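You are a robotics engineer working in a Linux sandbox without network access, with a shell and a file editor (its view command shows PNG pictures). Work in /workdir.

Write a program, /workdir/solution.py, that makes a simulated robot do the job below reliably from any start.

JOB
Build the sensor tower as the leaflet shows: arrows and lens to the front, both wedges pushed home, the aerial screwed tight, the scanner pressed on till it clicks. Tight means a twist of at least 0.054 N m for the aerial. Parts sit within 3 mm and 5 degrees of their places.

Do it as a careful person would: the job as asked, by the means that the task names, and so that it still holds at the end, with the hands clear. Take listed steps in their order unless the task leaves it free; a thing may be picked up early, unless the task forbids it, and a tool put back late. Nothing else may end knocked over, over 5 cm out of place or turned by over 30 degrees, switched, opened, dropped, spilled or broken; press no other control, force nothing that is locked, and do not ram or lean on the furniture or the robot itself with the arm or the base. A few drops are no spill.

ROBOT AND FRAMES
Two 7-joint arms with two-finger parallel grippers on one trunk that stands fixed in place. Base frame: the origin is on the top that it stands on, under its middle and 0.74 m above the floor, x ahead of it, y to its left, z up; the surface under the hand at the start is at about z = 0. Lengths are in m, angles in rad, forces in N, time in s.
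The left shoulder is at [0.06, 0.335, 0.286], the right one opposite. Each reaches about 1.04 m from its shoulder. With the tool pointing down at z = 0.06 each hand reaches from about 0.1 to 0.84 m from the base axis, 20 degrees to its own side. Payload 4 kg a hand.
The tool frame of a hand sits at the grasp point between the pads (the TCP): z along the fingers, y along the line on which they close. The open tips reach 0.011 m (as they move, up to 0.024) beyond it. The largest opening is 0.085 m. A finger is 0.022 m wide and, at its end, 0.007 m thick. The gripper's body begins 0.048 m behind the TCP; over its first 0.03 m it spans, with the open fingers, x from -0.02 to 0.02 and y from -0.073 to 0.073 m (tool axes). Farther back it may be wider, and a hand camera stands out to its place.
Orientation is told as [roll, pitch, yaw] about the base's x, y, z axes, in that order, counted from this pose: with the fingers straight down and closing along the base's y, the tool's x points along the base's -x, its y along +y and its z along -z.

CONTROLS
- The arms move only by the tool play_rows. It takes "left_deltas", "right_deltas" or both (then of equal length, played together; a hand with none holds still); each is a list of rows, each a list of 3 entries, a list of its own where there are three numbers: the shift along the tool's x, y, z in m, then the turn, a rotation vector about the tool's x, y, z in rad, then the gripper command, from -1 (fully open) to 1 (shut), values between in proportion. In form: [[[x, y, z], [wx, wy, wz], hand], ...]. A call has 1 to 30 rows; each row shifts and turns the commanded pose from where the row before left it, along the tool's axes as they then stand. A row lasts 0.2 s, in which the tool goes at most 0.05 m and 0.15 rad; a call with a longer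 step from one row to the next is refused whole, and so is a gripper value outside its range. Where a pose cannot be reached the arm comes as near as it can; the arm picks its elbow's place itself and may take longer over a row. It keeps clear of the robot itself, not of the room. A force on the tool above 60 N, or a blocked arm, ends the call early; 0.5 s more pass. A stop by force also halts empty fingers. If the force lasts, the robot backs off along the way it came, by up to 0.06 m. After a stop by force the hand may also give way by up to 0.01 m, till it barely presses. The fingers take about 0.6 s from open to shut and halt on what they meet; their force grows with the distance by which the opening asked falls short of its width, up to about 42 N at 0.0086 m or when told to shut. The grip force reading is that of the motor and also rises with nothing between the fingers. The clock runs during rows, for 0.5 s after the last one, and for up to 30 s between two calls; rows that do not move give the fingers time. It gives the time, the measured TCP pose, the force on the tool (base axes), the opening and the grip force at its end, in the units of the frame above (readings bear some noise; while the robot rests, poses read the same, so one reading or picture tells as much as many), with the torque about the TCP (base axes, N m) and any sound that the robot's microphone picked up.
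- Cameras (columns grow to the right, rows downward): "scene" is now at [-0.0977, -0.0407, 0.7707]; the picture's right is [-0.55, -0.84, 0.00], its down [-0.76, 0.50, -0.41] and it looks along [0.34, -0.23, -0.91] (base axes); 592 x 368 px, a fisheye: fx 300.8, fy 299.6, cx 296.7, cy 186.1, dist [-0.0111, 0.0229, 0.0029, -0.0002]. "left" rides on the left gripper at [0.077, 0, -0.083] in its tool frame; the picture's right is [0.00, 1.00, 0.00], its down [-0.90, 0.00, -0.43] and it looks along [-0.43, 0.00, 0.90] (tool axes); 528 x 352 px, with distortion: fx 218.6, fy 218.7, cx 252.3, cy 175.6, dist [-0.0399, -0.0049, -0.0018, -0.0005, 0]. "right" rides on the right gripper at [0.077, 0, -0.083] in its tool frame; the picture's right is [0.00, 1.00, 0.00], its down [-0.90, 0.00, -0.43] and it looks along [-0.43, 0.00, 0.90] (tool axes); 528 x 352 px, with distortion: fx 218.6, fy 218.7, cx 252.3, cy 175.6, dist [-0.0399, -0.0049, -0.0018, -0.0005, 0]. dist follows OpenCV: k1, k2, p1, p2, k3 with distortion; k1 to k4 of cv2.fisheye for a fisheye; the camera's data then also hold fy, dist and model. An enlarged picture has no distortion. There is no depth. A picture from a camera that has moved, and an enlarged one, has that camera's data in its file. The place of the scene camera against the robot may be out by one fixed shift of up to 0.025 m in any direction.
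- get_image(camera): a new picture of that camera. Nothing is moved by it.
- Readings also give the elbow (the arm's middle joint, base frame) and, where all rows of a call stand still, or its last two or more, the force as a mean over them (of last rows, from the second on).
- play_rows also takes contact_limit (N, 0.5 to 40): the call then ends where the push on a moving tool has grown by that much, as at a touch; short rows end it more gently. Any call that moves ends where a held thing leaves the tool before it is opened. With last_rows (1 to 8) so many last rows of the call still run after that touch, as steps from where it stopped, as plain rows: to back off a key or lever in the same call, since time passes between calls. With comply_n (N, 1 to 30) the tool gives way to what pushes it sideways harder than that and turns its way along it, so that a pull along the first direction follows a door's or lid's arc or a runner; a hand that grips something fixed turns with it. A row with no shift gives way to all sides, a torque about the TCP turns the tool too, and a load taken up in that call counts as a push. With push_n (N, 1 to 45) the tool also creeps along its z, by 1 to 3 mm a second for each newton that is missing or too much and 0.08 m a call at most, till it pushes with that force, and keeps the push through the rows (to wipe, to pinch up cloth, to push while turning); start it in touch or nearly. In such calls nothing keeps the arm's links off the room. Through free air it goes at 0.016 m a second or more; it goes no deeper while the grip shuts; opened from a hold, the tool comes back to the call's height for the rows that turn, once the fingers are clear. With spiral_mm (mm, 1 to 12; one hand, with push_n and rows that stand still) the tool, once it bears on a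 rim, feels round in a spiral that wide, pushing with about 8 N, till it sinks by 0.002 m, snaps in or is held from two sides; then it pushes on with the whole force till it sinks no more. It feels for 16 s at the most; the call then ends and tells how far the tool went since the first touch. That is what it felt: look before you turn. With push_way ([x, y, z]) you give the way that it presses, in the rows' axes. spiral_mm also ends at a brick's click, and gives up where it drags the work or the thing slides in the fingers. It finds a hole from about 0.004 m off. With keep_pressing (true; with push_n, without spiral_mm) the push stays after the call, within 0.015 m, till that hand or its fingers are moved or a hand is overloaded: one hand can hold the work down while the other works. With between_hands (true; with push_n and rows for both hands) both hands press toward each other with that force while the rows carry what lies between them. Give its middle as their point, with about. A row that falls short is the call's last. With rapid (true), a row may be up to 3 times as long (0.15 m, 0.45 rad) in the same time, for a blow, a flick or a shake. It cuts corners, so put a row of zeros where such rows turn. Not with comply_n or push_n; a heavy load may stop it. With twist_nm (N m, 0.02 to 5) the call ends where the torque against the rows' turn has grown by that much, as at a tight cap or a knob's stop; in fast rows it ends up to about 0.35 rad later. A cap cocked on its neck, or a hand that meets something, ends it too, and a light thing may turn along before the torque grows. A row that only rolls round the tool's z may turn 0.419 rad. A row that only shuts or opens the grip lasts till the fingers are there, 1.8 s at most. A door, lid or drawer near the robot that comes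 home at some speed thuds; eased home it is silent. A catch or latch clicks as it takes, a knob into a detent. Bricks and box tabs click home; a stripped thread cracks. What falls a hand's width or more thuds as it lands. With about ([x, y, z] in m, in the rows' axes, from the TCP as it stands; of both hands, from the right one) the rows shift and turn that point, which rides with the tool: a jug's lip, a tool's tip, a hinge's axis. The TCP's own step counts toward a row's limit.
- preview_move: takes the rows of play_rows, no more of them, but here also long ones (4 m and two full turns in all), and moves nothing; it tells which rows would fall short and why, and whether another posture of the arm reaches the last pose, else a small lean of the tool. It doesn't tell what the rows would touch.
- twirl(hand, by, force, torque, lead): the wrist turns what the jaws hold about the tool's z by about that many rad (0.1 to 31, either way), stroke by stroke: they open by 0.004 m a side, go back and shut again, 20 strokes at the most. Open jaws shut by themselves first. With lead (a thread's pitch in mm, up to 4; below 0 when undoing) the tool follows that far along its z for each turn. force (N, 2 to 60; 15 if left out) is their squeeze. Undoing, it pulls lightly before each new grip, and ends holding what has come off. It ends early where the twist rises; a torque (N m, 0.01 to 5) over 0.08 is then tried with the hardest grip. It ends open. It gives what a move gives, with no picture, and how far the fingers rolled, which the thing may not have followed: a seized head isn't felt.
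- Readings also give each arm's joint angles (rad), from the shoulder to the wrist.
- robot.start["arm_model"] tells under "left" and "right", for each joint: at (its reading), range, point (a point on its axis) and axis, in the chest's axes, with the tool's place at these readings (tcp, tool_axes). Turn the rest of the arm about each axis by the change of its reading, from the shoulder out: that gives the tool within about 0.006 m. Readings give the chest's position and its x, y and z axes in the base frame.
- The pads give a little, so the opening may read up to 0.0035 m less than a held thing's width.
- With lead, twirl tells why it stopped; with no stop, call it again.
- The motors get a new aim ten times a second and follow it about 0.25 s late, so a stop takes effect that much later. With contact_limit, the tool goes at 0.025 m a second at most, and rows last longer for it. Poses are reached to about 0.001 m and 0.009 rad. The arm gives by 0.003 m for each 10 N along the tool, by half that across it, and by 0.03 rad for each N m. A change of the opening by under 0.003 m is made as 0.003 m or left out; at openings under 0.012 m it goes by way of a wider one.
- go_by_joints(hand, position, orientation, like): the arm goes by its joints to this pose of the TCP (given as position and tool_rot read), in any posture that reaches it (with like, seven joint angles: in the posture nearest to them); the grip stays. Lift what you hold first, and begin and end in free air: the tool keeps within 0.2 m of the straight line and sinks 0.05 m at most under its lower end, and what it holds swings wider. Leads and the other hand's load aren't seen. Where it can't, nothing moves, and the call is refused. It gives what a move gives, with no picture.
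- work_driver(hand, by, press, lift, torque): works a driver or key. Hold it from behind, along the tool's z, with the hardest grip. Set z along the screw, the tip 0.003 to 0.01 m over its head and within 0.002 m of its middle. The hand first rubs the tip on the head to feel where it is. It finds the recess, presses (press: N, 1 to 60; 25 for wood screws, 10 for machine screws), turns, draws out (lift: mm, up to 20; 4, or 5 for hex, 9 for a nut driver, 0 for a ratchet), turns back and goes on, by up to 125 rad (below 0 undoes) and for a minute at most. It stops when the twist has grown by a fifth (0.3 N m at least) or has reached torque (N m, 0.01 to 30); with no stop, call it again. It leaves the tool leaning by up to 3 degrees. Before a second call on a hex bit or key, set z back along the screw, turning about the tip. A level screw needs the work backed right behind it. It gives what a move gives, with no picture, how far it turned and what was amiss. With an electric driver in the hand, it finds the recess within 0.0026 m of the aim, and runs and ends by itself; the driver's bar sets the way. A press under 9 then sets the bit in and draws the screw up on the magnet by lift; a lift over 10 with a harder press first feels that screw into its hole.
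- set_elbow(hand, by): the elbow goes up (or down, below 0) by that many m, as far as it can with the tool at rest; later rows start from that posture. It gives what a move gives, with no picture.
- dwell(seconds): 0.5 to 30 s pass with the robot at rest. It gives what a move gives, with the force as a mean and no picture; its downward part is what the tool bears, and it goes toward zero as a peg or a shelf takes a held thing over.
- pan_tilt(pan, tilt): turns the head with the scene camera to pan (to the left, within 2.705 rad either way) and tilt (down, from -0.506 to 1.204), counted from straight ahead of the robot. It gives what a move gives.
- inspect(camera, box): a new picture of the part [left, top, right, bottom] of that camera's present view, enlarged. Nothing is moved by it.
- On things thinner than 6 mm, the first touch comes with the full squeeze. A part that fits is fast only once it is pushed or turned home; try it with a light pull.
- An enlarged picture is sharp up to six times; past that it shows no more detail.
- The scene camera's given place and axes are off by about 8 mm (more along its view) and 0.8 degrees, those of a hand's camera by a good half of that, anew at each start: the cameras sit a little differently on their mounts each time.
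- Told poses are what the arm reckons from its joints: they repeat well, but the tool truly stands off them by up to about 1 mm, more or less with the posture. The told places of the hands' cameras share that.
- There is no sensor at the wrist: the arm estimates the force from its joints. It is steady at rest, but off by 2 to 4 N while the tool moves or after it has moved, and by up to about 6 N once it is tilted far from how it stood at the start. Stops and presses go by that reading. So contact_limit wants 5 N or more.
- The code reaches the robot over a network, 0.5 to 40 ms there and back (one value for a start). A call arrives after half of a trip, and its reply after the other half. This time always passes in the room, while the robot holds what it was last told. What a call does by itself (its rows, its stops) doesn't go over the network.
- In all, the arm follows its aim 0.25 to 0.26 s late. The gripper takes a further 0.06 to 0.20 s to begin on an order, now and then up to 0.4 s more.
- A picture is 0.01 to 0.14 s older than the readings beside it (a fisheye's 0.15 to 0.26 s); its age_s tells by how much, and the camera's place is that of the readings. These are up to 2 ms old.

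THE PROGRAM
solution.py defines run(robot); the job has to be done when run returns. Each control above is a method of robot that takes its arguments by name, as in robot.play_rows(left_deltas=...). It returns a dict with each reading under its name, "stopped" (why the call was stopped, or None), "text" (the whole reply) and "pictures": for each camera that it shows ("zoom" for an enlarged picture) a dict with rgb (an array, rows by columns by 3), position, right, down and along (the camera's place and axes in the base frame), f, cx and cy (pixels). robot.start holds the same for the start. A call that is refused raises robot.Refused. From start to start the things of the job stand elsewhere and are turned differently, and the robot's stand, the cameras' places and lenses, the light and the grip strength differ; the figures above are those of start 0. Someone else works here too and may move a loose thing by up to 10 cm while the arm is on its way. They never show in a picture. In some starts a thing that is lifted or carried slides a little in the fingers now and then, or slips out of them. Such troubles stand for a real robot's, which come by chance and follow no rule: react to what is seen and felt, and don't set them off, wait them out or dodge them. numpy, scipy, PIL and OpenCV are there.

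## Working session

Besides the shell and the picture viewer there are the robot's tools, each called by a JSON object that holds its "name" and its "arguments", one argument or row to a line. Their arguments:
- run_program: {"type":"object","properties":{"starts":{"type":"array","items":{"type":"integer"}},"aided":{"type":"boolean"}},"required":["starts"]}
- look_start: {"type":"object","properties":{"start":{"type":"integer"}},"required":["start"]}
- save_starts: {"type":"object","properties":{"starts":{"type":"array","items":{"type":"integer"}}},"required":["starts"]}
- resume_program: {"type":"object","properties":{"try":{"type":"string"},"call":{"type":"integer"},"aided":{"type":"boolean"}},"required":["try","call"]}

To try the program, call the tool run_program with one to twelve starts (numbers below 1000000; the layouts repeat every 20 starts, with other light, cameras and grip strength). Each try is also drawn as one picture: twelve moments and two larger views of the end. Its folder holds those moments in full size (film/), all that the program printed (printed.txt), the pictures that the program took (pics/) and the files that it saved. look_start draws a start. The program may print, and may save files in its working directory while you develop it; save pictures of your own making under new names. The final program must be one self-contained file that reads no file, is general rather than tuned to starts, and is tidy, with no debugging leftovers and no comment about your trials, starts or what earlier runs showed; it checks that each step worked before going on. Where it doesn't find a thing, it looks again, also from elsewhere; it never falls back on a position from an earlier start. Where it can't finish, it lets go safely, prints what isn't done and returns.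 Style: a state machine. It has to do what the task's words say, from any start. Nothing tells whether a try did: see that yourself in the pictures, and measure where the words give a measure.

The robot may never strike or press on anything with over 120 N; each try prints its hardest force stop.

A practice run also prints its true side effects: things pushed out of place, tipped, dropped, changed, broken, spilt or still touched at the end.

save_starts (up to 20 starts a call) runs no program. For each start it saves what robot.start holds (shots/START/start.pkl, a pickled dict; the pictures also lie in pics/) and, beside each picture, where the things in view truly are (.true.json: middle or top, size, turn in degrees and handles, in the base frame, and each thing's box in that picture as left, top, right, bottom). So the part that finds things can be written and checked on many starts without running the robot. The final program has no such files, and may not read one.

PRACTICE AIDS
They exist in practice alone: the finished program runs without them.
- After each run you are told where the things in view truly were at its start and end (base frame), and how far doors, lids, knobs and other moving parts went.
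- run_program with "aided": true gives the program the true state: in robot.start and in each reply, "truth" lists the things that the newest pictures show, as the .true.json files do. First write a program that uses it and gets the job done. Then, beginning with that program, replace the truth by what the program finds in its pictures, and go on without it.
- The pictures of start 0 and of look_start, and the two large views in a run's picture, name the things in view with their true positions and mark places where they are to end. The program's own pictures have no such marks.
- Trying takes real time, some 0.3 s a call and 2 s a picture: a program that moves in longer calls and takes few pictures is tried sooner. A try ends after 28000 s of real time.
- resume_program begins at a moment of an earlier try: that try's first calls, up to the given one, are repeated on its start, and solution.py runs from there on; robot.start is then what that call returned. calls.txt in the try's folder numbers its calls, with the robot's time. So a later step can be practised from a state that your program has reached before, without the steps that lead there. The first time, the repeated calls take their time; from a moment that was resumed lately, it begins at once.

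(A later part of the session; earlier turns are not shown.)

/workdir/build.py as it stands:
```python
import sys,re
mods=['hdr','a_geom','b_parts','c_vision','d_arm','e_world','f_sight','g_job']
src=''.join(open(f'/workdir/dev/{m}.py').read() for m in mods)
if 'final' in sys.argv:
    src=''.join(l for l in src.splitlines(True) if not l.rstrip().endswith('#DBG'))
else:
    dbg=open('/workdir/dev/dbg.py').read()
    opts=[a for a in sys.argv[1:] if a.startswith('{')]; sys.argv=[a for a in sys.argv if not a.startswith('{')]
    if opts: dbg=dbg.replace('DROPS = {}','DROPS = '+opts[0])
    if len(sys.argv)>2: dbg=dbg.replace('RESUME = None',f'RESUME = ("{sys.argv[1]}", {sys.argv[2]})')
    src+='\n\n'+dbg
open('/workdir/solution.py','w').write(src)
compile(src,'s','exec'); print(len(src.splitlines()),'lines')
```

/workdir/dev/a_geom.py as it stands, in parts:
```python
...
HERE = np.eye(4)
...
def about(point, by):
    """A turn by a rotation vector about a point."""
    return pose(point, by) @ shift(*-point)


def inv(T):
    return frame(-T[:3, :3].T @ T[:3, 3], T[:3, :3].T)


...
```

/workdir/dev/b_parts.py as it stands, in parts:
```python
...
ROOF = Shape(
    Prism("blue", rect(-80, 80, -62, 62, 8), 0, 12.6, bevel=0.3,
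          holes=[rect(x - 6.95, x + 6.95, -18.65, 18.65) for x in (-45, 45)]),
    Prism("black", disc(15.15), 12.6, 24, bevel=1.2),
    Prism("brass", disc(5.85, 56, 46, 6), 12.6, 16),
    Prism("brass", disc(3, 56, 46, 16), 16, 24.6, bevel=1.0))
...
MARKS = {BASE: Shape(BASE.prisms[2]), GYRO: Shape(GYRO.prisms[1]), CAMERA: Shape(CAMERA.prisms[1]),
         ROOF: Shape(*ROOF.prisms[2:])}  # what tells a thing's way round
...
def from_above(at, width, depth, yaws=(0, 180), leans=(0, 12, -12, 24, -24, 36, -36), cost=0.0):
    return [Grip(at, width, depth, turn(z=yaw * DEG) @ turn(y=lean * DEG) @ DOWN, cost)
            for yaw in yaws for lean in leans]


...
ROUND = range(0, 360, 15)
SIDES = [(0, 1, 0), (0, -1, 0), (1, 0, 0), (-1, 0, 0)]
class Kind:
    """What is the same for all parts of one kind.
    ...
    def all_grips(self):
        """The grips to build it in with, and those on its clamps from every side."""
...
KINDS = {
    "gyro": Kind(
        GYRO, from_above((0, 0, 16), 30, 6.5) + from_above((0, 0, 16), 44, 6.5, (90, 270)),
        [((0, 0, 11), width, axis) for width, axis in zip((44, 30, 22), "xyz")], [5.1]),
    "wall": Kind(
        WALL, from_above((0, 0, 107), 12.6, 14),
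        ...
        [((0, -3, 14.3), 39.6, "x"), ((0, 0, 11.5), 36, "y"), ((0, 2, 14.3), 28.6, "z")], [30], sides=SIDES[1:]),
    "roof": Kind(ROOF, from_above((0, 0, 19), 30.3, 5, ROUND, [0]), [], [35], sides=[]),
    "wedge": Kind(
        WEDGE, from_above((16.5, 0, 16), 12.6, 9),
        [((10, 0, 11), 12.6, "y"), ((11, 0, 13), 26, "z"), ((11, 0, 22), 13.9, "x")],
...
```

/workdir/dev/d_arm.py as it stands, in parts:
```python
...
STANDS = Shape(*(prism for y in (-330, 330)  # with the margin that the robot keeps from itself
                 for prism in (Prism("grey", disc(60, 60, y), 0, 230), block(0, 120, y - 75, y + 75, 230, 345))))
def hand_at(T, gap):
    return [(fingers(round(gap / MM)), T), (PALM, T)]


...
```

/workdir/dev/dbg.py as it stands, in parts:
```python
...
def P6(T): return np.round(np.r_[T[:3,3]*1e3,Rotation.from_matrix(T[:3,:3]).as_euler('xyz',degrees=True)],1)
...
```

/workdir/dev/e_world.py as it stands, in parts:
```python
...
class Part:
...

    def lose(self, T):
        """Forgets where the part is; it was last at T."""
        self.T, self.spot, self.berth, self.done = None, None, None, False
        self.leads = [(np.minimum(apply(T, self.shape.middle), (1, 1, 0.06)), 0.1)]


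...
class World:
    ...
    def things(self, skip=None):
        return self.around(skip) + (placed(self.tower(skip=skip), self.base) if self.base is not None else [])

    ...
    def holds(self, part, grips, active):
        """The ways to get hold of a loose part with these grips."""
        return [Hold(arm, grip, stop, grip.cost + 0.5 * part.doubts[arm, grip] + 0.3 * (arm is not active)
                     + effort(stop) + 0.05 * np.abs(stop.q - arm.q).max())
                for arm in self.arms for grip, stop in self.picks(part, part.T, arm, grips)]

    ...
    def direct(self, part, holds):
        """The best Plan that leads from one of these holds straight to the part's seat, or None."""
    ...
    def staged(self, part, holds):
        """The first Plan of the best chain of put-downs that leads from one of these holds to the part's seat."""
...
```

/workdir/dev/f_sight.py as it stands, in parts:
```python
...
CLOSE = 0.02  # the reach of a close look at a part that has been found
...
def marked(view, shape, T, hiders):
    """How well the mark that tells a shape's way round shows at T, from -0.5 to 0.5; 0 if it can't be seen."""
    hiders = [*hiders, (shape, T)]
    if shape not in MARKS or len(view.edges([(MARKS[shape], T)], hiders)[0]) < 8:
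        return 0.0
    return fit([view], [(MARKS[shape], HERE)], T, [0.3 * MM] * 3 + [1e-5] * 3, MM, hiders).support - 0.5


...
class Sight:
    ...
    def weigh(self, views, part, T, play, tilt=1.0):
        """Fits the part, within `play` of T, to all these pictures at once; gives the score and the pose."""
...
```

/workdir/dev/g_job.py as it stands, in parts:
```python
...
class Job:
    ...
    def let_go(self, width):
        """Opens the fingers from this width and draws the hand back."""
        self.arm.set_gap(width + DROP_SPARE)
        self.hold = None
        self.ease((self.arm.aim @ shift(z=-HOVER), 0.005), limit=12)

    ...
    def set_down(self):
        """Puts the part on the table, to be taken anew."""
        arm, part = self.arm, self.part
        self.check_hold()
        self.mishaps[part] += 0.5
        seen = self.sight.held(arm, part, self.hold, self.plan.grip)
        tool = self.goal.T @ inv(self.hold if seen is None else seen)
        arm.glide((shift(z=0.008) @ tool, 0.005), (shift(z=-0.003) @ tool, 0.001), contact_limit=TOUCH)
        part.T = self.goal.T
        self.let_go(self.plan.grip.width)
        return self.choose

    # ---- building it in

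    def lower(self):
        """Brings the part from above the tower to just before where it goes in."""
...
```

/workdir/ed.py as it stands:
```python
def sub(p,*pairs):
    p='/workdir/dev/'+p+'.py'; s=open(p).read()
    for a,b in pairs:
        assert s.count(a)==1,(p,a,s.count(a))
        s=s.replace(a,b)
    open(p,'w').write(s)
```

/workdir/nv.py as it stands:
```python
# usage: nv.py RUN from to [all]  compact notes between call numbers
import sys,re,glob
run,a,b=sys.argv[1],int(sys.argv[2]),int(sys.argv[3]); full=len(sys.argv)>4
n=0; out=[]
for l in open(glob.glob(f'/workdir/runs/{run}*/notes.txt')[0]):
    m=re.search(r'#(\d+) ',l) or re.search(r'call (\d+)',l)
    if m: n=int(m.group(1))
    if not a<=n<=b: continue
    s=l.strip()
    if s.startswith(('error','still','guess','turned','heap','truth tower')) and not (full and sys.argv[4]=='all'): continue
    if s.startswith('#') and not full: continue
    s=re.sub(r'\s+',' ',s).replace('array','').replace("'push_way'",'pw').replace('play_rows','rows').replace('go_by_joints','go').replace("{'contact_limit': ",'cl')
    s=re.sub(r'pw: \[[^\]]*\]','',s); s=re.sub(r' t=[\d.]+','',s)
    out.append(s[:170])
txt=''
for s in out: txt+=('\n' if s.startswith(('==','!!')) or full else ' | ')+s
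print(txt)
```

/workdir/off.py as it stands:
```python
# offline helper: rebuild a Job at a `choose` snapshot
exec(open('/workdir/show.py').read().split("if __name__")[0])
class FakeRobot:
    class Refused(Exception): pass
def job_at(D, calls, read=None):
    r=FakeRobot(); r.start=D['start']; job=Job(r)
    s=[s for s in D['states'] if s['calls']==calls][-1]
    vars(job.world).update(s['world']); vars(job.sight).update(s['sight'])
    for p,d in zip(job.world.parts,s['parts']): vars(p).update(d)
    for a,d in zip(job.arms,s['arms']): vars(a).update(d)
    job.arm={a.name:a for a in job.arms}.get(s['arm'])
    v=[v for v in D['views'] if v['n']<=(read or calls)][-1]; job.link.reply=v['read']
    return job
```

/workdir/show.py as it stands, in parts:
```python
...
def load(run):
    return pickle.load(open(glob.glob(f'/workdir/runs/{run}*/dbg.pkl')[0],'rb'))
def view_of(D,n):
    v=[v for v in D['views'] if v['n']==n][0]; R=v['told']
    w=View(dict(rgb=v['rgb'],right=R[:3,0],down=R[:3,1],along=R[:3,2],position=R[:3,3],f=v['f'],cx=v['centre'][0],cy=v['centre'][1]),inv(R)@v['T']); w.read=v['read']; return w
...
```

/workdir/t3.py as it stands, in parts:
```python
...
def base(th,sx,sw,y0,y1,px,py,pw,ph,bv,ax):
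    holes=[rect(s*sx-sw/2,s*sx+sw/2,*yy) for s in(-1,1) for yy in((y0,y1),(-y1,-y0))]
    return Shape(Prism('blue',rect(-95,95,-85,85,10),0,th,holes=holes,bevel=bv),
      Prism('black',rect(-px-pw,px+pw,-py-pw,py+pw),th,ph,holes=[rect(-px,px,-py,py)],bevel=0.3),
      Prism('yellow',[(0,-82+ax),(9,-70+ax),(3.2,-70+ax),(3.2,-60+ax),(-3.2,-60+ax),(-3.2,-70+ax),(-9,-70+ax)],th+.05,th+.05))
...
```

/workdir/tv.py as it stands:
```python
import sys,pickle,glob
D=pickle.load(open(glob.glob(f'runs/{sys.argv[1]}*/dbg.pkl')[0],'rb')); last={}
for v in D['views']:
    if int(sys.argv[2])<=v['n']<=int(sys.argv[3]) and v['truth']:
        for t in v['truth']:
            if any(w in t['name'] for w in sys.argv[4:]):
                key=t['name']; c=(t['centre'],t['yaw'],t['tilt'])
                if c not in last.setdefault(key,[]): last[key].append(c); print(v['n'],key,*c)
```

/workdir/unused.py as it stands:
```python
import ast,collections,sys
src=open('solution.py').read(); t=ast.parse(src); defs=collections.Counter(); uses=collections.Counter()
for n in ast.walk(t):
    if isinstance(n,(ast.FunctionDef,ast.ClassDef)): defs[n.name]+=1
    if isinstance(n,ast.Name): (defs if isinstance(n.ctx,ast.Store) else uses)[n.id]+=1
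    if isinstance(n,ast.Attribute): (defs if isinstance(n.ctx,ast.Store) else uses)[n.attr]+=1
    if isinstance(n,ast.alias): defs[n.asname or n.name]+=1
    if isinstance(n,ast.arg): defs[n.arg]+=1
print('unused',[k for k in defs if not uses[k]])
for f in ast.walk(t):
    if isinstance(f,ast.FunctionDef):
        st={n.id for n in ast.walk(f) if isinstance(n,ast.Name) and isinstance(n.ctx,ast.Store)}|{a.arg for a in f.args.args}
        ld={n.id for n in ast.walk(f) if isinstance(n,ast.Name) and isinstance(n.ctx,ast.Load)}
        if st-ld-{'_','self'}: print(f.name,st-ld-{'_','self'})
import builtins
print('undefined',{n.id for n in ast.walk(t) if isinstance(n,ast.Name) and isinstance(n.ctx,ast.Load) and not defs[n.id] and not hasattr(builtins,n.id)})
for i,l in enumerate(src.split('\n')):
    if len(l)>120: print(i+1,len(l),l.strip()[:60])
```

```bash
cd /workdir && python nv.py 039_start196 1 700 | sed -n '/INDUCED drop of the camera/,/== approach roof/p' | cut -c1-520
```

```text
!! INDUCED drop of the camera in carry | truth camera [0.105, -0.072, 0.018] -106.0 116 [-0.004, 0.041]
== recover camera call 230
== survey camera call 232
== choose camera call 241
== search camera call 241 | tower 0.92 [ 0.75 1.2 -0.09 -0.15 0.13 0.02] | hunt [1.81 1.72 1.72 1.67 1.48 1.45 1.4 1.4 ] 59 | found [104. -72. 16.] 70 truth [([0.105, -0.072, 0.018], 116)]
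== search camera call 257 | tower 0.94 [-0.36 -0.16 0.26 0.05 -0.1 0.02] | hunt [1.97 1.8 1.77 1.55 1.3 1.25 1.09 1.05] 60 | twins [(1.72), (0.71), (1.69), (0.7)] | finer [((1.72), ([ 92.5, -69.5, 12.7, 64.8, 0.3, 74.1])), ((0.94), ([ 91.3, -69.4, 17.1, 89.2, 0. , 76.2]))] | found [105. -73. 19.] 65 truth [([0.105, -0.072, 0.018], 116)]
== choose camera call 277
== approach camera call 277 | loose 1.82 [ 0.59 -0.19 0.77 -0.08 0.59 0.29] [ 93.4 -69.1 12.9 64.7 0.3 74.7]
== grasp camera call 280 | loose 1.81 [ 0.2 0.36 0.56 -0.07 -0.44 -0.21] [ 93.8 -69. 13.4 64.6 0.3 74.2]
== lift camera call 285
== carry camera call 286
== set_down camera call 291 | held 0.84 [-2.3 0.6 4.02 0.3 -3.19 0.14]
== choose camera call 295
== approach camera call 295 | round [(1.44), (0.78), (0.38), (0.69)] [-0.01 -0.29 -0.29 0. ] | loose 1.44 [-1.36 -1.22 0.61 -0.04 -0.07 0.37] [ 429.4 -231.7 0.6 -0. -0.1 30.4]
== grasp camera call 299 | loose 1.52 [-0.12 -0.16 0.5 -0.05 -0.04 -0.05] [ 429.4 -231.9 1.1 -0.1 -0.1 30.3]
== lift camera call 304
== carry camera call 305
== lower camera call 308 | held 0.6 [ 0.25 0.62 0.04 2.97 0.1 -0.46] | tower 0.88 [ 0.08 -1.06 0.28 0.11 -0.1 -0.03] | mates 0.93 [ 0.39 0.26 -0.04 0. -0.01 -0.04] | held 0.67 [0.4 0.14 0.01 0.53 0.08 0.02] | tower 0.88 [-0.22 0.27 0.06 0. 0.04 0.03] | mates 0.92 [ 0.33 0.25 -0.1 -0. 0.01 -0.1 ]
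== sink camera call 315 | advanced -0.6 [-0.53 0.1 -0.58 0.1 -0. 0.04]
== release camera call 316
== verify camera call 318 | tower 0.89 [ 0.07 0.16 -0.35 -0.06 -0.04 0.05] | sits camera 1.7 [ 0.28 -0.63 0.55 -1.49 0.66 -0.28]
== choose camera call 319
== approach roof call 319 | round [(1.88), (1.58)] [ 0.5 -0.48] | loose 1.88 [-0.57 0.87 0.25 0.04 0.04 0.1 ] [ 234.8 -112.8 0.4 0.1 -0. -73.4]
```

```bash
cd /workdir && python nv.py 039_start193 1 1000 | sed -n '/INDUCED drop of the roof/,$p' | cut -c1-400 | head -14; python tv.py 039_start193 400 1000 roof
```

```text
!! INDUCED drop of the roof in carry | truth roof plate [0.287, -0.168, 0.012] -8.0 180 [0.0, 0.025]
== recover roof call 313
== survey roof call 315
== choose roof call 326
== search roof call 326 | tower 0.85 [-0.02 0.23 0.28 0.06 -0.02 -0.12] | hunt [2.29 2.29 2.15 1.8 1.68 1.68 1.49 1.34] 70 | found [ 287. -169. 11.] 180 truth [([0.287, -0.168, 0.012], 180)]
== search roof call 342 | tower 0.84 [ 0.07 0. -0.03 -0.12 -0.02 0.02] | hunt [2.1 2.09 1.51 1.5 1.36 1.34 1.31 1.11] 62 | twins [(1.68), (1.08), (0.93), (1.67)] | finer [((1.68), ([ 287.2, -167.9, 24.6, -179.5, 0.1, 172.4])), ((1.66), ([ 287.2, -168. , 24.5, -180. , 0. , 172.4]))] | found [ 287. -168. 12.] 180 truth [([0.287, -0.168, 0.012], 180)]
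== choose roof call 362
== shove roof call 362
== survey roof call 369
== choose roof call 378
== search roof call 378 | tower 0.73 [ 0.14 0.62 -0.27 -0.05 -0.02 -0.31] | hunt [2.3 2.3 2.28 2.2 1.84 1.63 1.62 1.1 ] 61 | found [ 306. -179. 11.] 179 truth [([0.306, -0.179, 0.012], 180)]
== search roof call 394 | tower 0.93 [ 0.39 0.32 -0.07 0.14 -0.09 0.02] | hunt [2.34 2.33 2.21 1.56 1.55 1.54 1.49 1.39] 63 | twins [(1.91), (0.75), (0.79), (1.9)] | finer [((1.91), ([ 305.8, -179. , 24.3, 179.8, 0. , 166.8])), ((1.91), ([ 305.8, -179. , 24.3, 180. , 0. , 166.8]))] | found [ 306. -179. 12.] 180 truth [([0.306, -0.179, 0.012], 180)]
== choose roof call 414
== shove roof call 414
403 roof plate [0.306, -0.179, 0.012] -13.0 180
426 roof plate [0.299, -0.187, 0.012] -20.0 180
484 roof plate [0.269, -0.182, 0.012] -18.0 180
535 roof plate [0.274, -0.194, 0.012] -3.0 180
586 roof plate [0.278, -0.21, 0.012] -1.0 180
644 roof plate [0.283, -0.189, 0.012] -2.0 180
703 roof plate [0.325, -0.196, 0.012] -7.0 180
757 roof plate [0.306, -0.186, 0.012] -14.0 180
811 roof plate [0.298, -0.204, 0.012] -15.0 180
867 roof plate [0.288, -0.219, 0.012] -18.0 180
918 roof plate [0.315, -0.229, 0.012] -19.0 180
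974 roof plate [0.282, -0.241, 0.012] -20.0 180
```

```bash
cd /workdir && cat > t52.py <<'EOF'
exec(open('off.py').read())
import re,io,contextlib
def hand_view(D,job,n):
    v=view_of(D,n); cam=[x for x in D['views'] if x['n']==n][0]['camera']; arm={a.name:a for a in job.arms}[cam]
    v.tool=v.told@inv(arm.lens); v.robot=[*hand_at(v.tool,v.read[cam+'_finger_gap']),(STANDS,HERE)]; return v
if __name__=='__main__':
  for run in sorted(sum((glob.glob(f'runs/{a}*') for a in sys.argv[1:]),[])):
    name=run.split('/')[1]; D=load(name); txt=open(run+'/notes.txt').read(); out=name
    for pn,k,ax in (('gyro module',0,2),('camera',5,1),('roof',6,2)):
        m=re.findall(rf'== verify {pn} call (\d+)',txt)
        if not m: continue
        n=int(m[-1])+1; S=[s for s in D['states'] if s['calls']>=n][0]; job=job_at(D,S['calls']); w=job.world; part=w.parts[k]
        if part.spot is None: continue
        v=hand_view(D,job,n); r=[]
        for F in (HERE,about(part.shape.middle,math.pi*np.eye(3)[ax])):
            s,T=job.sight.weigh([v],part,w.base@part.spot@F,0.002); r.append('%.2f/%5.2f'%(s,marked(v,part.shape,T,w.things(part))))
        out+=f' | {pn[:4]} '+' '.join(r)
    print(out)
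EOF
python t52.py 036 038 039 2>&1 | cut -c1-150; grep -n "def likeness" -A28 dev/c_vision.py | head -5; python show.py 039_start196 299:- 319:- c2 x0.6 2>/dev/null || grep -E "#(29[5-9]|31[89]) view" runs/039_start196/notes.txt
```

```text
036_start171 | gyro 1.87/ 0.50 1.38/-0.20 | came 1.47/ 0.00 1.42/ 0.00 | roof 1.77/ 0.11 1.36/-0.46
036_start172 | gyro 1.85/ 0.50 1.33/-0.28 | came 2.04/ 0.39 1.73/ 0.00 | roof 1.89/ 0.40 1.25/-0.47
036_start173 | gyro 1.97/ 0.50 1.49/-0.23 | came 1.49/-0.50 1.65/ 0.00 | roof 2.04/ 0.50 1.40/-0.45
036_start174 | gyro 1.87/ 0.50 1.38/-0.22 | came 1.95/ 0.00 1.80/ 0.00 | roof 2.08/ 0.45 1.86/ 0.00
036_start175 | gyro 1.93/ 0.50 1.41/-0.24 | came 1.13/ 0.00 1.03/ 0.00 | roof 1.70/ 0.03 1.27/-0.41
036_start176 | gyro 1.75/ 0.50 1.32/-0.23 | came 1.70/ 0.00 1.59/ 0.00 | roof 2.16/ 0.50 1.51/-0.29
036_start177 | gyro 1.99/ 0.50 1.50/-0.25 | came 1.62/-0.50 1.75/ 0.00 | roof 1.72/ 0.04 1.43/-0.33
036_start178 | gyro 2.08/ 0.50 1.61/-0.24 | came 2.03/ 0.38 1.75/ 0.00 | roof 1.71/-0.00 1.36/-0.36
038_start179 | gyro 1.90/ 0.50 1.45/-0.18 | came 1.51/ 0.00 1.37/ 0.00 | roof 1.70/-0.18 1.42/-0.41
038_start180 | gyro 1.92/ 0.50 1.44/-0.21 | came 1.78/ 0.00 1.62/ 0.00 | roof 1.82/ 0.08 1.31/-0.47
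038_start181 | gyro 2.05/ 0.50 1.59/-0.16 | came 1.12/-0.50 1.01/ 0.00 | roof 1.86/ 0.00 1.51/-0.15
038_start182 | gyro 2.08/ 0.50 1.59/-0.20 | came 1.89/ 0.00 1.76/ 0.00 | roof 1.82/ 0.12 1.34/-0.46
038_start183 | gyro 2.04/ 0.50 1.54/-0.23 | came 1.80/ 0.00 1.72/ 0.00 | roof 1.72/ 0.05 1.28/-0.48
038_start184 | gyro 1.87/ 0.50 1.35/-0.24 | came 1.87/ 0.00 1.76/ 0.00 | roof 2.09/ 0.44 1.90/ 0.00
038_start185 | gyro 1.93/ 0.50 1.44/-0.26 | came 1.37/-0.50 0.99/ 0.00 | roof 1.75/ 0.02 1.34/-0.46
038_start186 | gyro 2.07/ 0.50 1.55/-0.24 | came 1.70/ 0.46 1.41/ 0.00 | roof 1.71/-0.01 1.30/-0.48
038_start187 | gyro 1.83/ 0.50 1.31/-0.25 | came 1.90/ 0.00 1.84/ 0.00 | roof 1.89/ 0.00 1.34/-0.43
038_start188 | gyro 2.05/ 0.50 1.62/-0.17 | came 1.17/ 0.00 1.06/ 0.00 | roof 1.78/ 0.21 1.28/-0.35
038_start189 | gyro 2.10/ 0.50 1.60/-0.22 | came 1.75/-0.50 1.65/ 0.00 | roof 1.69/-0.19 1.43/-0.32
038_start190 | gyro 1.95/ 0.50 1.52/-0.17 | came 1.65/ 0.00 1.64/ 0.00 | roof 1.95/ 0.39 1.31/-0.45
039_start191 | gyro 2.03/ 0.50 1.52/-0.21 | came 1.52/ 0.00 1.44/ 0.00 | roof 1.65/-0.13 1.34/-0.41
039_start192 | gyro 1.74/ 0.50 1.26/-0.24 | came 1.86/ 0.00 1.73/ 0.00 | roof 2.01/ 0.48 1.42/-0.43
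039_start193 | gyro 1.94/ 0.50 1.47/-0.20
039_start194 | gyro 1.80/ 0.50 1.30/-0.25 | came 1.85/ 0.00 1.70/ 0.00 | roof 1.82/-0.01 1.55/-0.24
039_start195 | gyro 2.04/ 0.50 1.59/-0.14 | came 1.08/ 0.00 1.02/ 0.00 | roof 1.88/ 0.00 1.38/-0.43
039_start196 | gyro 1.78/ 0.50 1.31/-0.21 | came 1.70/ 0.00 1.67/ 0.00
039_start197 | gyro 2.02/ 0.50 1.57/-0.15 | came 2.11/ 0.49 1.80/ 0.00 | roof 1.59/-0.09 1.23/-0.45
039_start198 | gyro 2.04/ 0.50 1.61/-0.14 | came 1.82/ 0.00 1.72/ 0.00 | roof 1.72/-0.20 1.40/-0.45
190:    def likeness(self, items, hiders=(), band=True):
191-        """How well the picture's colours suit the items where they stand, from -1 to 1."""
192-        groups = [(name, points[self.shows(points)], weight) for name, points, weight in self.probes(items, hiders)]
193-        groups = [group for group in groups if len(group[1]) >= 3 and (band or group[2] > 0)]
194-        return self.rate(groups, np.zeros((1, 3)))[0] if any(group[2] > 0 for group in groups) else 0.0
```

```bash
cd /workdir && for f in runs/0[23]*/notes.txt; do awk -v f=$(echo $f | cut -d/ -f2) '/^== search/{p=$3} /twins/{t=$0} /finer/{g=$0} /found/{ if (t!="" && (p=="camera"||p=="gyro")) {sub(/.*twins/,"",t); n=split($0,a,"truth"); print f,p,t,a[1],substr(a[2],length(a[2])-6)}; t="" }' $f; done | sed 's/  */ /g' | cut -c1-140
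```

```text
027_start120 camera [(1.69), (0.57), (1.53), (0.77)] found [441. -8. 16.] 0 5], 0)]
027_start124 camera [(1.9), (0.57), (1.59), (0.78)] found [238. -12. 72.] 0 1], 0)]
027_start125 gyro [(2.11), (1.83), (1.83), (1.67)] found [264. -61. 12.] 0 1], 0)]
027_start125 camera [(1.98), (0.57), (1.68), (0.66)] found [ 79. -33. 15.] 0 5], 0)]
027_start127 camera [(1.95), (-0.34), (1.58), (-0.18)] found [219. -73. 72.] 0 1], 0)]
027_start129 camera [(1.8), (0.45), (1.5), (0.7)] found [ 130. -120. 15.] 0 5], 0)]
031_start163 gyro [(1.95), (1.65), (1.65), (1.43)] found [82. 45. 12.] 0 1], 0)]
031_start165 gyro [(2.06), (1.77), (1.77), (1.61)] found [362. 84. 31.] 13 ], 12)]
031_start166 gyro [(2.1), (1.84), (1.84), (1.65)] found [ 194. -210. 12.] 0 1], 0)]
031_start166 camera [(2.05), (-0.46), (1.68), (-0.5)] found [318. -28. 72.] 1 1], 0)]
031_start170 gyro [(2.11), (1.83), (1.83), (1.63)] found [187. -61. 11.] 0 1], 0)]
036_start171 gyro [(1.96), (1.83), (1.83), (1.84)] found [ 234. -106. 16.] 90 ], 90)]
036_start173 camera [(1.86), (0.49), (1.44), (0.63)] found [213. 2. 16.] 0 5], 0)]
036_start175 gyro [(2.09), (1.79), (1.79), (1.61)] found [110. 33. 12.] 0 1], 0)]
039_start191 camera [(1.98), (0.6), (1.69), (0.67)] found [ 211. -107. 15.] 180 , 180)]
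039_start191 camera [(1.83), (0.73), (1.5), (0.52)] found [ 58. -44. 16.] 180 , 180)]
039_start193 camera [(1.93), (0.71), (1.66), (0.72)] found [350. -45. 73.] 0 1], 0)]
039_start194 camera [(1.87), (0.52), (1.33), (0.57)] found [ 269. -136. 15.] 0 5], 0)]
039_start196 camera [(1.72), (0.71), (1.69), (0.7)] found [105. -73. 19.] 65 , 116)]
039_start197 camera [(1.84), (0.46), (1.45), (0.66)] found [165. -72. 14.] 0 5], 0)]
039_start198 camera [(2.05), (0.76), (1.56), (0.84)] found [ 235. -244. 15.] 0 5], 0)]
```

```bash
cd /workdir && cat > e.py <<'EOF'
exec(open('ed.py').read())
sub('g_job',('''        """Puts the part on the table, to be taken anew."""''','''        """Puts the part on the table, to be taken anew. A mark on it may show only now, so that is looked for."""'''),
('''        self.let_go(self.plan.grip.width)
        return self.choose

    # ---- building it in''','''        self.let_go(self.plan.grip.width)
        if part.shape in MARKS:
            part.lose(part.T, CLOSE)
        return self.choose

    # ---- building it in'''))
sub('e_world',('''    def lose(self, T):
        """Forgets where the part is; it was last at T."""''','''    def lose(self, T, reach=0.1):
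        """Forgets where the part is; it is likely within reach of T."""'''),
('''(1, 1, 0.06)), 0.1)]''','''(1, 1, 0.06)), reach)]'''))
sub('b_parts',('''    "roof": Kind(ROOF, from_above((0, 0, 19), 30.3, 5, ROUND, [0]), [], [35], sides=[]),
''','''    "roof": Kind(
        ROOF, from_above((0, 0, 19), 30.3, 5, ROUND, [0]), [((0, 0, 6.3), 76.1, "x")], [35], sides=SIDES[:2]),
'''))
EOF
python e.py; grep -n "def distance" -A22 dev/a_geom.py | head -60; cat > t53.py <<'EOF'
exec(open('off.py').read())
import time
K=KINDS['roof']
for g in K.all_grips[24::2]: print(P6(g.T),np.round(g.touch*1e3,1),round(g.cost,2))
D=load('039_start193'); job=job_at(D,362); w=job.world; part=w.parts[6]; job.part=part
for k in range(4):
    t=time.time(); plan=w.direct(part,w.holds(part,K.grips,job.arm)) or w.staged(part,w.holds(part,K.all_grips,job.arm))
    if plan is None: print('none'); break
    print(plan.arm.name,P6(part.T),'pick',P6(plan.pick.T),'place',P6(plan.place.T),'goal',P6(plan.goal.T),round(time.time()-t))
    if plan.goal.turn is not None: break
    part.T=plan.goal.T
EOF
python t53.py
```

```text
181:    def distance(self, points, radii):
182-        """How far these balls are from the prism; below 0 where they reach into it."""
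183-        p = points @ self.axes
184-        beyond = np.maximum(self.box[0] - p, p - self.box[1])
185-        gap = np.linalg.norm(np.maximum(beyond, 0), axis=1) - radii
186-        near = np.flatnonzero(gap < 0.03)
187-        if len(near):
188-            run, to = self.ends - self.starts, p[near, None, :2] - self.starts
189-            along = np.clip((to * run).sum(2) / (run * run).sum(1), 0, 1)
190-            side = np.linalg.norm(to - along[..., None] * run, axis=2).min(1)
191-            both = np.c_[np.where(self.covers(p[near, :2]), -side, side), beyond[near, 2]]
192-            gap[near] = np.linalg.norm(np.maximum(both, 0), axis=1) + np.minimum(both.max(1), 0) - radii[near]
193-        return gap
194-
195-    def blocks(self, points, eye):
196-        """Which lines of sight from the points to the eye pass through this prism."""
197-        def side(origin, way, q):
198-            return way[..., 0] * (q[..., 1] - origin[..., 1]) - way[..., 1] * (q[..., 0] - origin[..., 0])
199-
200-        hit = np.zeros(len(points), bool)
201-        p = points @ self.axes
202-        sight = eye @ self.axes - p
203-        t = (self.box[:, None] - p) / np.where(np.abs(sight) < 1e-9, 1e-9, sight)
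--
246:    def distance(self, points, radii):
247-        return np.min([prism.distance(points, radii) for prism in self.prisms if prism.solid], axis=0)
248-
249-    def blocks(self, points, eye):
250-        return np.any([prism.blocks(points, eye) for prism in self.prisms], axis=0)
251-
252-    def along_edges(self, spacing):
253-        """Evenly spread places on the edges, as edge numbers and fractions."""
254-        counts = np.maximum(1, np.round(np.linalg.norm(self.b - self.a, axis=1) / spacing)).astype(int)
255-        edge = np.repeat(np.arange(len(counts)), counts)
256-        return edge, (np.arange(len(edge)) - (np.cumsum(counts) - counts)[edge] + 0.5) / counts[edge]
257-
258-    def outline(self, spacing, eye):
259-        """Points on the edges that show from the eye, the edges' directions, the ways out of the thing,
260-        and which points lie on the silhouette."""
261-        edge, part = self.along_edges(spacing)
262-        run = self.b[edge] - self.a[edge]
263-        length = np.linalg.norm(run, axis=1)
264-        point, run = self.a[edge] + run * part[:, None], unit(run)
265-        n1, n2, sight = self.n1[edge], self.n2[edge], unit(eye - point)
266-        face1, face2 = (n1 * sight).sum(1) > 0, (n2 * sight).sum(1) > 0
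267-        rim = face1 != face2
268-        mid, across = unit(n1 + n2), unit(np.cross(run, sight))
[   0.     0.    20.8 -180.     0.   -90. ] [0.  0.  6.3] 0.58
[   0.     4.3   22.2 -180.   -15.   -90. ] [0.  0.  6.3] 0.73
[   0.     3.9   23.1 -180.   -30.   -90. ] [-0.  -4.3  8.8] 0.89
[   0.    10.2   23.6 -180.   -45.   -90. ] [-0.  -3.5  9.8] 1.12
[  0.   10.2 -11.    0.  -45.   90. ] [-0.  -3.5  2.8] 1.12
[  0.    3.9 -10.5   0.  -30.   90. ] [-0.  -4.3  3.8] 0.89
[  0.    4.3  -9.6   0.  -15.   90. ] [0.  0.  6.3] 0.73
[ 0.   0.  -8.2  0.   0.  90. ] [0.  0.  6.3] 0.58
[-0.  -4.3 -9.6  0.  15.  90. ] [0.  0.  6.3] 0.73
[ -0.   -3.9 -10.5  -0.   30.   90. ] [0.  4.3 3.8] 0.89
[ -0.  -10.2 -11.   -0.   45.   90. ] [0.  3.5 2.8] 1.12
[ -0.  -10.2  23.6 180.   45.  -90. ] [0.  3.5 9.8] 1.12
[  -0.    -3.9   23.1 -180.    30.   -90. ] [0.  4.3 8.8] 0.89
[  -0.    -4.3   22.2 -180.    15.   -90. ] [0.  0.  6.3] 0.73
right [ 287.2 -168.    24.5 -180.     0.   172.4] pick [ 287.7 -164.2   35.  -180.   -30.   -97.6] place [ 329.7 -241.4   65.9  180.    60.   -30. ] goal [ 320.7 -236.2   62.    90.     0.  -120. ] 6
left [ 320.7 -236.2   62.    90.     0.  -120. ] pick [ 300.2 -224.3   72.2  180.    45.   150. ] place [ 315.1 -221.1   23.6  180.   -45.  -120. ] goal [ 310. -230.    0.    0.    0.  -30.] 5
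left [ 310. -230.    0.    0.    0.  -30.] pick [ 310.  -230.    37.8  180.     0.   150. ] place [ 350.5    5.8  124.6 -179.8    0.  -179.7] goal [350.5   5.7  86.7  -0.2  -0.    0.3] 0
```

```bash
cd /workdir && python build.py 039_start193 362; sed -n '361,363p' runs/039_start193/calls.txt
```

```text
2413 lines
361 612.3 s go_by_joints
362 612.3 s inspect
363 629.5 s play_rows
```

{"name": "resume_program", "arguments": {
  "try": "039_start193",
  "call": 362,
  "aided": true
}}

```text
start 193: the program ran to its end; ended at 1477 s after 391 calls; force stops 0; side effects: none; picture: runs/040_start193/film.png
truly, at the start (base frame, m): tower base middle [0.351, 0.005, 0.011], turned 1.0 degrees; gyro module middle [0.189, 0.098, 0.011], turned 1.0 degrees; tabbed side wall middle [0.377, 0.275, 0.07], turned -87.0 degrees; tabbed side wall middle [0.426, 0.277, 0.07], turned -87.0 degrees; notched front panel middle [0.277, 0.27, 0.047], turned -87.0 degrees; windowed rear panel middle [0.327, 0.273, 0.047], turned -87.0 degrees; camera middle [0.201, 0.006, 0.015], turned 172.0 degrees; roof plate middle [0.313, -0.208, 0.012], turned -68.0 degrees; wedge middle [0.414, -0.368, 0.013], turned -117.0 degrees; wedge middle [0.329, -0.398, 0.013], turned -79.0 degrees; laser scanner middle [0.069, 0.072, 0.024], turned 180.0 degrees; aerial middle [0.406, 0.184, 0.055], turned -87.0 degrees; leaflet middle [0.582, -0.019, 0.133], turned -91.0 degrees; panel holder middle [0.352, 0.259, 0.017], turned -87.0 degrees
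truly, at the end (base frame, m): tower base middle [0.35, 0.006, 0.011], turned 0.0 degrees; tabbed side wall middle [0.395, 0.006, 0.063], turned -90.0 degrees; tabbed side wall middle [0.305, 0.005, 0.063], turned -90.0 degrees; notched front panel middle [0.35, -0.039, 0.052], turned -179.0 degrees; windowed rear panel middle [0.35, 0.051, 0.052], turned -179.0 degrees; camera middle [0.35, -0.045, 0.071], turned 0.0 degrees; roof plate middle [0.35, 0.005, 0.099], turned 0.0 degrees; wedge middle [0.303, 0.004, 0.112], turned -179.0 degrees; wedge middle [0.398, 0.005, 0.112], turned 0.0 degrees; laser scanner middle [0.35, 0.005, 0.123], turned -128.0 degrees; aerial middle [0.406, 0.051, 0.145], turned -118.0 degrees
lift: the hand was stopped: stopped in row 14 (right hand): the held thing left the tool; the commanded pose is now the measured one
grasp: the hand was stopped: stopped in row 17 (right hand): the force on the tool changed by as much as was asked; the commanded pose now lies on the row's line, as far along as the tool got
The tower is built.
calls 753 cpu 117
```

```bash
cd /workdir && python nv.py 040_start193 362 640 | grep -E "roof|!!" | grep -vE "== (choose|survey|recover|lift|carry)" | sed -E 's/\| (tower|hunt|finer) [^|]*//g' | cut -c1-260; python nv.py 040_start193 362 372 full | cut -c1-130
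```

```text
== approach roof call 362 | loose 1.88 [ 0.69 1.41 -0.14 -0.03 -0.04 0.18] [ 286.7 -166.5 24.7 180. 0. 172.2]
== grasp roof call 372 | loose 1.97 [ 0.14 0.34 -0.17 -0.01 -0.03 -0.02] [ 286.6 -166.2 24.8 180. 0.1 172.2]
!! the hand was stopped: stopped in row 14 (right hand): the held thing left the tool; the commanded pose is now the measured one | truth roof plate [0.273, -0.141, 0.014] -18.0 173 [-0.009, 0.037]
== search roof call 392 | found [ 273. -141. 13.] 173 truth [([0.273, -0.141, 0.014], 173)]
== search roof call 408 | twins [(1.85), (1.17), (1.06), (1.84)] | found [ 273. -141. 14.] 173 truth [([0.273, -0.141, 0.014], 173)]
== approach roof call 428 | loose 1.84 [-0.91 -1.22 0.03 -0.02 0.02 0.13] [ 271.5 -140.5 26.5 -173.7 -3.5 -18.4]
== grasp roof call 438 | loose 1.99 [-0.12 -0.41 0.15 -0.03 0.02 0.01] [ 271.5 -140.1 26.4 -173.7 -3.5 -18.4]
== set_down roof call 448 | held 0.96 [ 0.32 1.2 0.82 0.02 0.27 -0.14]
== search roof call 452 | twins [(1.95), (0.34), (0.43), (1.59)] | found [ 311. -228. 62.] 90 truth [([0.311, -0.229, 0.062], 90)]
== approach roof call 468 | loose 1.81 [ 0.06 -0.67 -0.44 0.07 -0.16 0.11] [ 321.8 -234.8 62.5 -89.9 0.1 60.2]
== grasp roof call 476 | loose 1.82 [ 0.02 -0.2 0.26 -0.01 0. 0.04] [ 321.5 -234.6 62.7 -89.9 0.1 60.2]
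== set_down roof call 487 | held 0.93 [-0.04 -0.11 0.03 0.04 -0.02 -0.12]
== search roof call 491 | twins [(1.77), (0.81), (0.82), (1.27)] | found [ 310. -230. 12.] 0 truth [([0.31, -0.23, 0.012], 0)]
== approach roof call 507 | round [(1.8), (1.59)] [ 0. -0.44] | loose 1.8 [-0.16 -0.33 -0.17 -0.01 -0.01 0.04] [ 310.2 -230.1 -0.2 -0. -0. -120.2]
== grasp roof call 510 | loose 1.75 [ 0.29 0.3 0.24 0.03 -0.02 0.02] [ 310.3 -230.5 0. 0. -0. -120.2]
== lower roof call 521 | held 0.9 [-0.12 -0.23 0.04 0.12 -0.02 -0.12] | mates 0.98 [ 0.04 0.38 0.02 -0.01 -0.01 0.26] | held 0.89 [-0.04 0.04 0.04 0.01 -0.01 0.04] | mates 0.78 [ 0.02 0.33 0.02 0. -0.01 0.21]
== sink roof call 528 | advanced 0.0 [-0.14 0.17 0.01 -0.08 -0.23 -0.26]
== release roof call 529
== verify roof call 531 | sits roof 1.6 [-0.47 0.17 -0.59 0.21 0.17 -0.05]
!! the hand was stopped: stopped in row 17 (right hand): the force on the tool changed by as much as was asked; the commanded pose now lies on the row's line, as far alon | truth laser scanner [0.1, 0.026, 0.023] 172.0 0 [0.0, 0.047]

== choose None call 362
== approach roof call 362
#363 go left p=[377.1 -93.8 332.9] F=[-3.2, -1.8, -0.7] gap=0.0079 gf=0.0
#364 go left p=[483.7 27.2 457.1] F=[-1.6, -3.4, -2.7] gap=0.0079 gf=0.0
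#365 go left p=[516.7 182.9 579.4] F=[-1.3, 0.0, -2.7] gap=0.0079 gf=0.0
#366 go left p=[467.7 329.2 693.9] F=[-1.0, -1.8, -2.5] gap=0.0079 gf=0.1
#367 rows right 1 p=[ 467.5 -328.6 693.2] F=[0.0, 1.5, 1.5] gap=0.0821 gf=0.0
#368 go right p=[ 528.4 -237.1 502.5] F=[0.0, 1.1, 2.2] gap=0.0821 gf=0.1
#369 go right p=[ 491.9 -144.7 319.9] F=[0.6, -0.3, 0.6] gap=0.0821 gf=0.0
#370 go right p=[ 394. -104.8 177.1] F=[-0.8, 0.9, -0.8] gap=0.0821 gf=0.1
#371 go right p=[ 291.9 -129.3 95.2] F=[-1.8, -0.3, 1.5] gap=0.0821 gf=0.1
#372 view right f=310
loose 1.88 [ 0.69 1.41 -0.14 -0.03 -0.04 0.18] [ 286.7 -166.5 24.7 180. 0. 172.2]
== grasp roof call 372
```

```bash
cd /workdir && ls dev bak && python build.py final && python unused.py; wc -l solution.py; awk 'length>120' solution.py | head
```

```text
bak:
a_geom.py
b_parts.py
c_vision.py
d_arm.py
dbg.py
dev_1000
dev_1200
dev_1330
dev_1400
dev_1430
dev_1530
dev_1730
dev_1800
e1.py
e2.py
e3.py
e4.py
e5.py
e6.py
e_world.py
f_sight.py
g_job.py
hdr.py
kin0.py
lib0.py
meas.py
vis1.py
x1.py
x2.py
x3.py
x4.py

dev:
a_geom.py
b_parts.py
c_vision.py
d_arm.py
dbg.py
e1.py
e2.py
e3.py
e4.py
e5.py
e6.py
e_world.py
f_sight.py
g_job.py
hdr.py
kin0.py
lib0.py
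meas.py
vis1.py
x1.py
x2.py
x3.py
x4.py
2230 lines
unused ['__init__', '_']
undefined {'trouble'}
2230 solution.py
```

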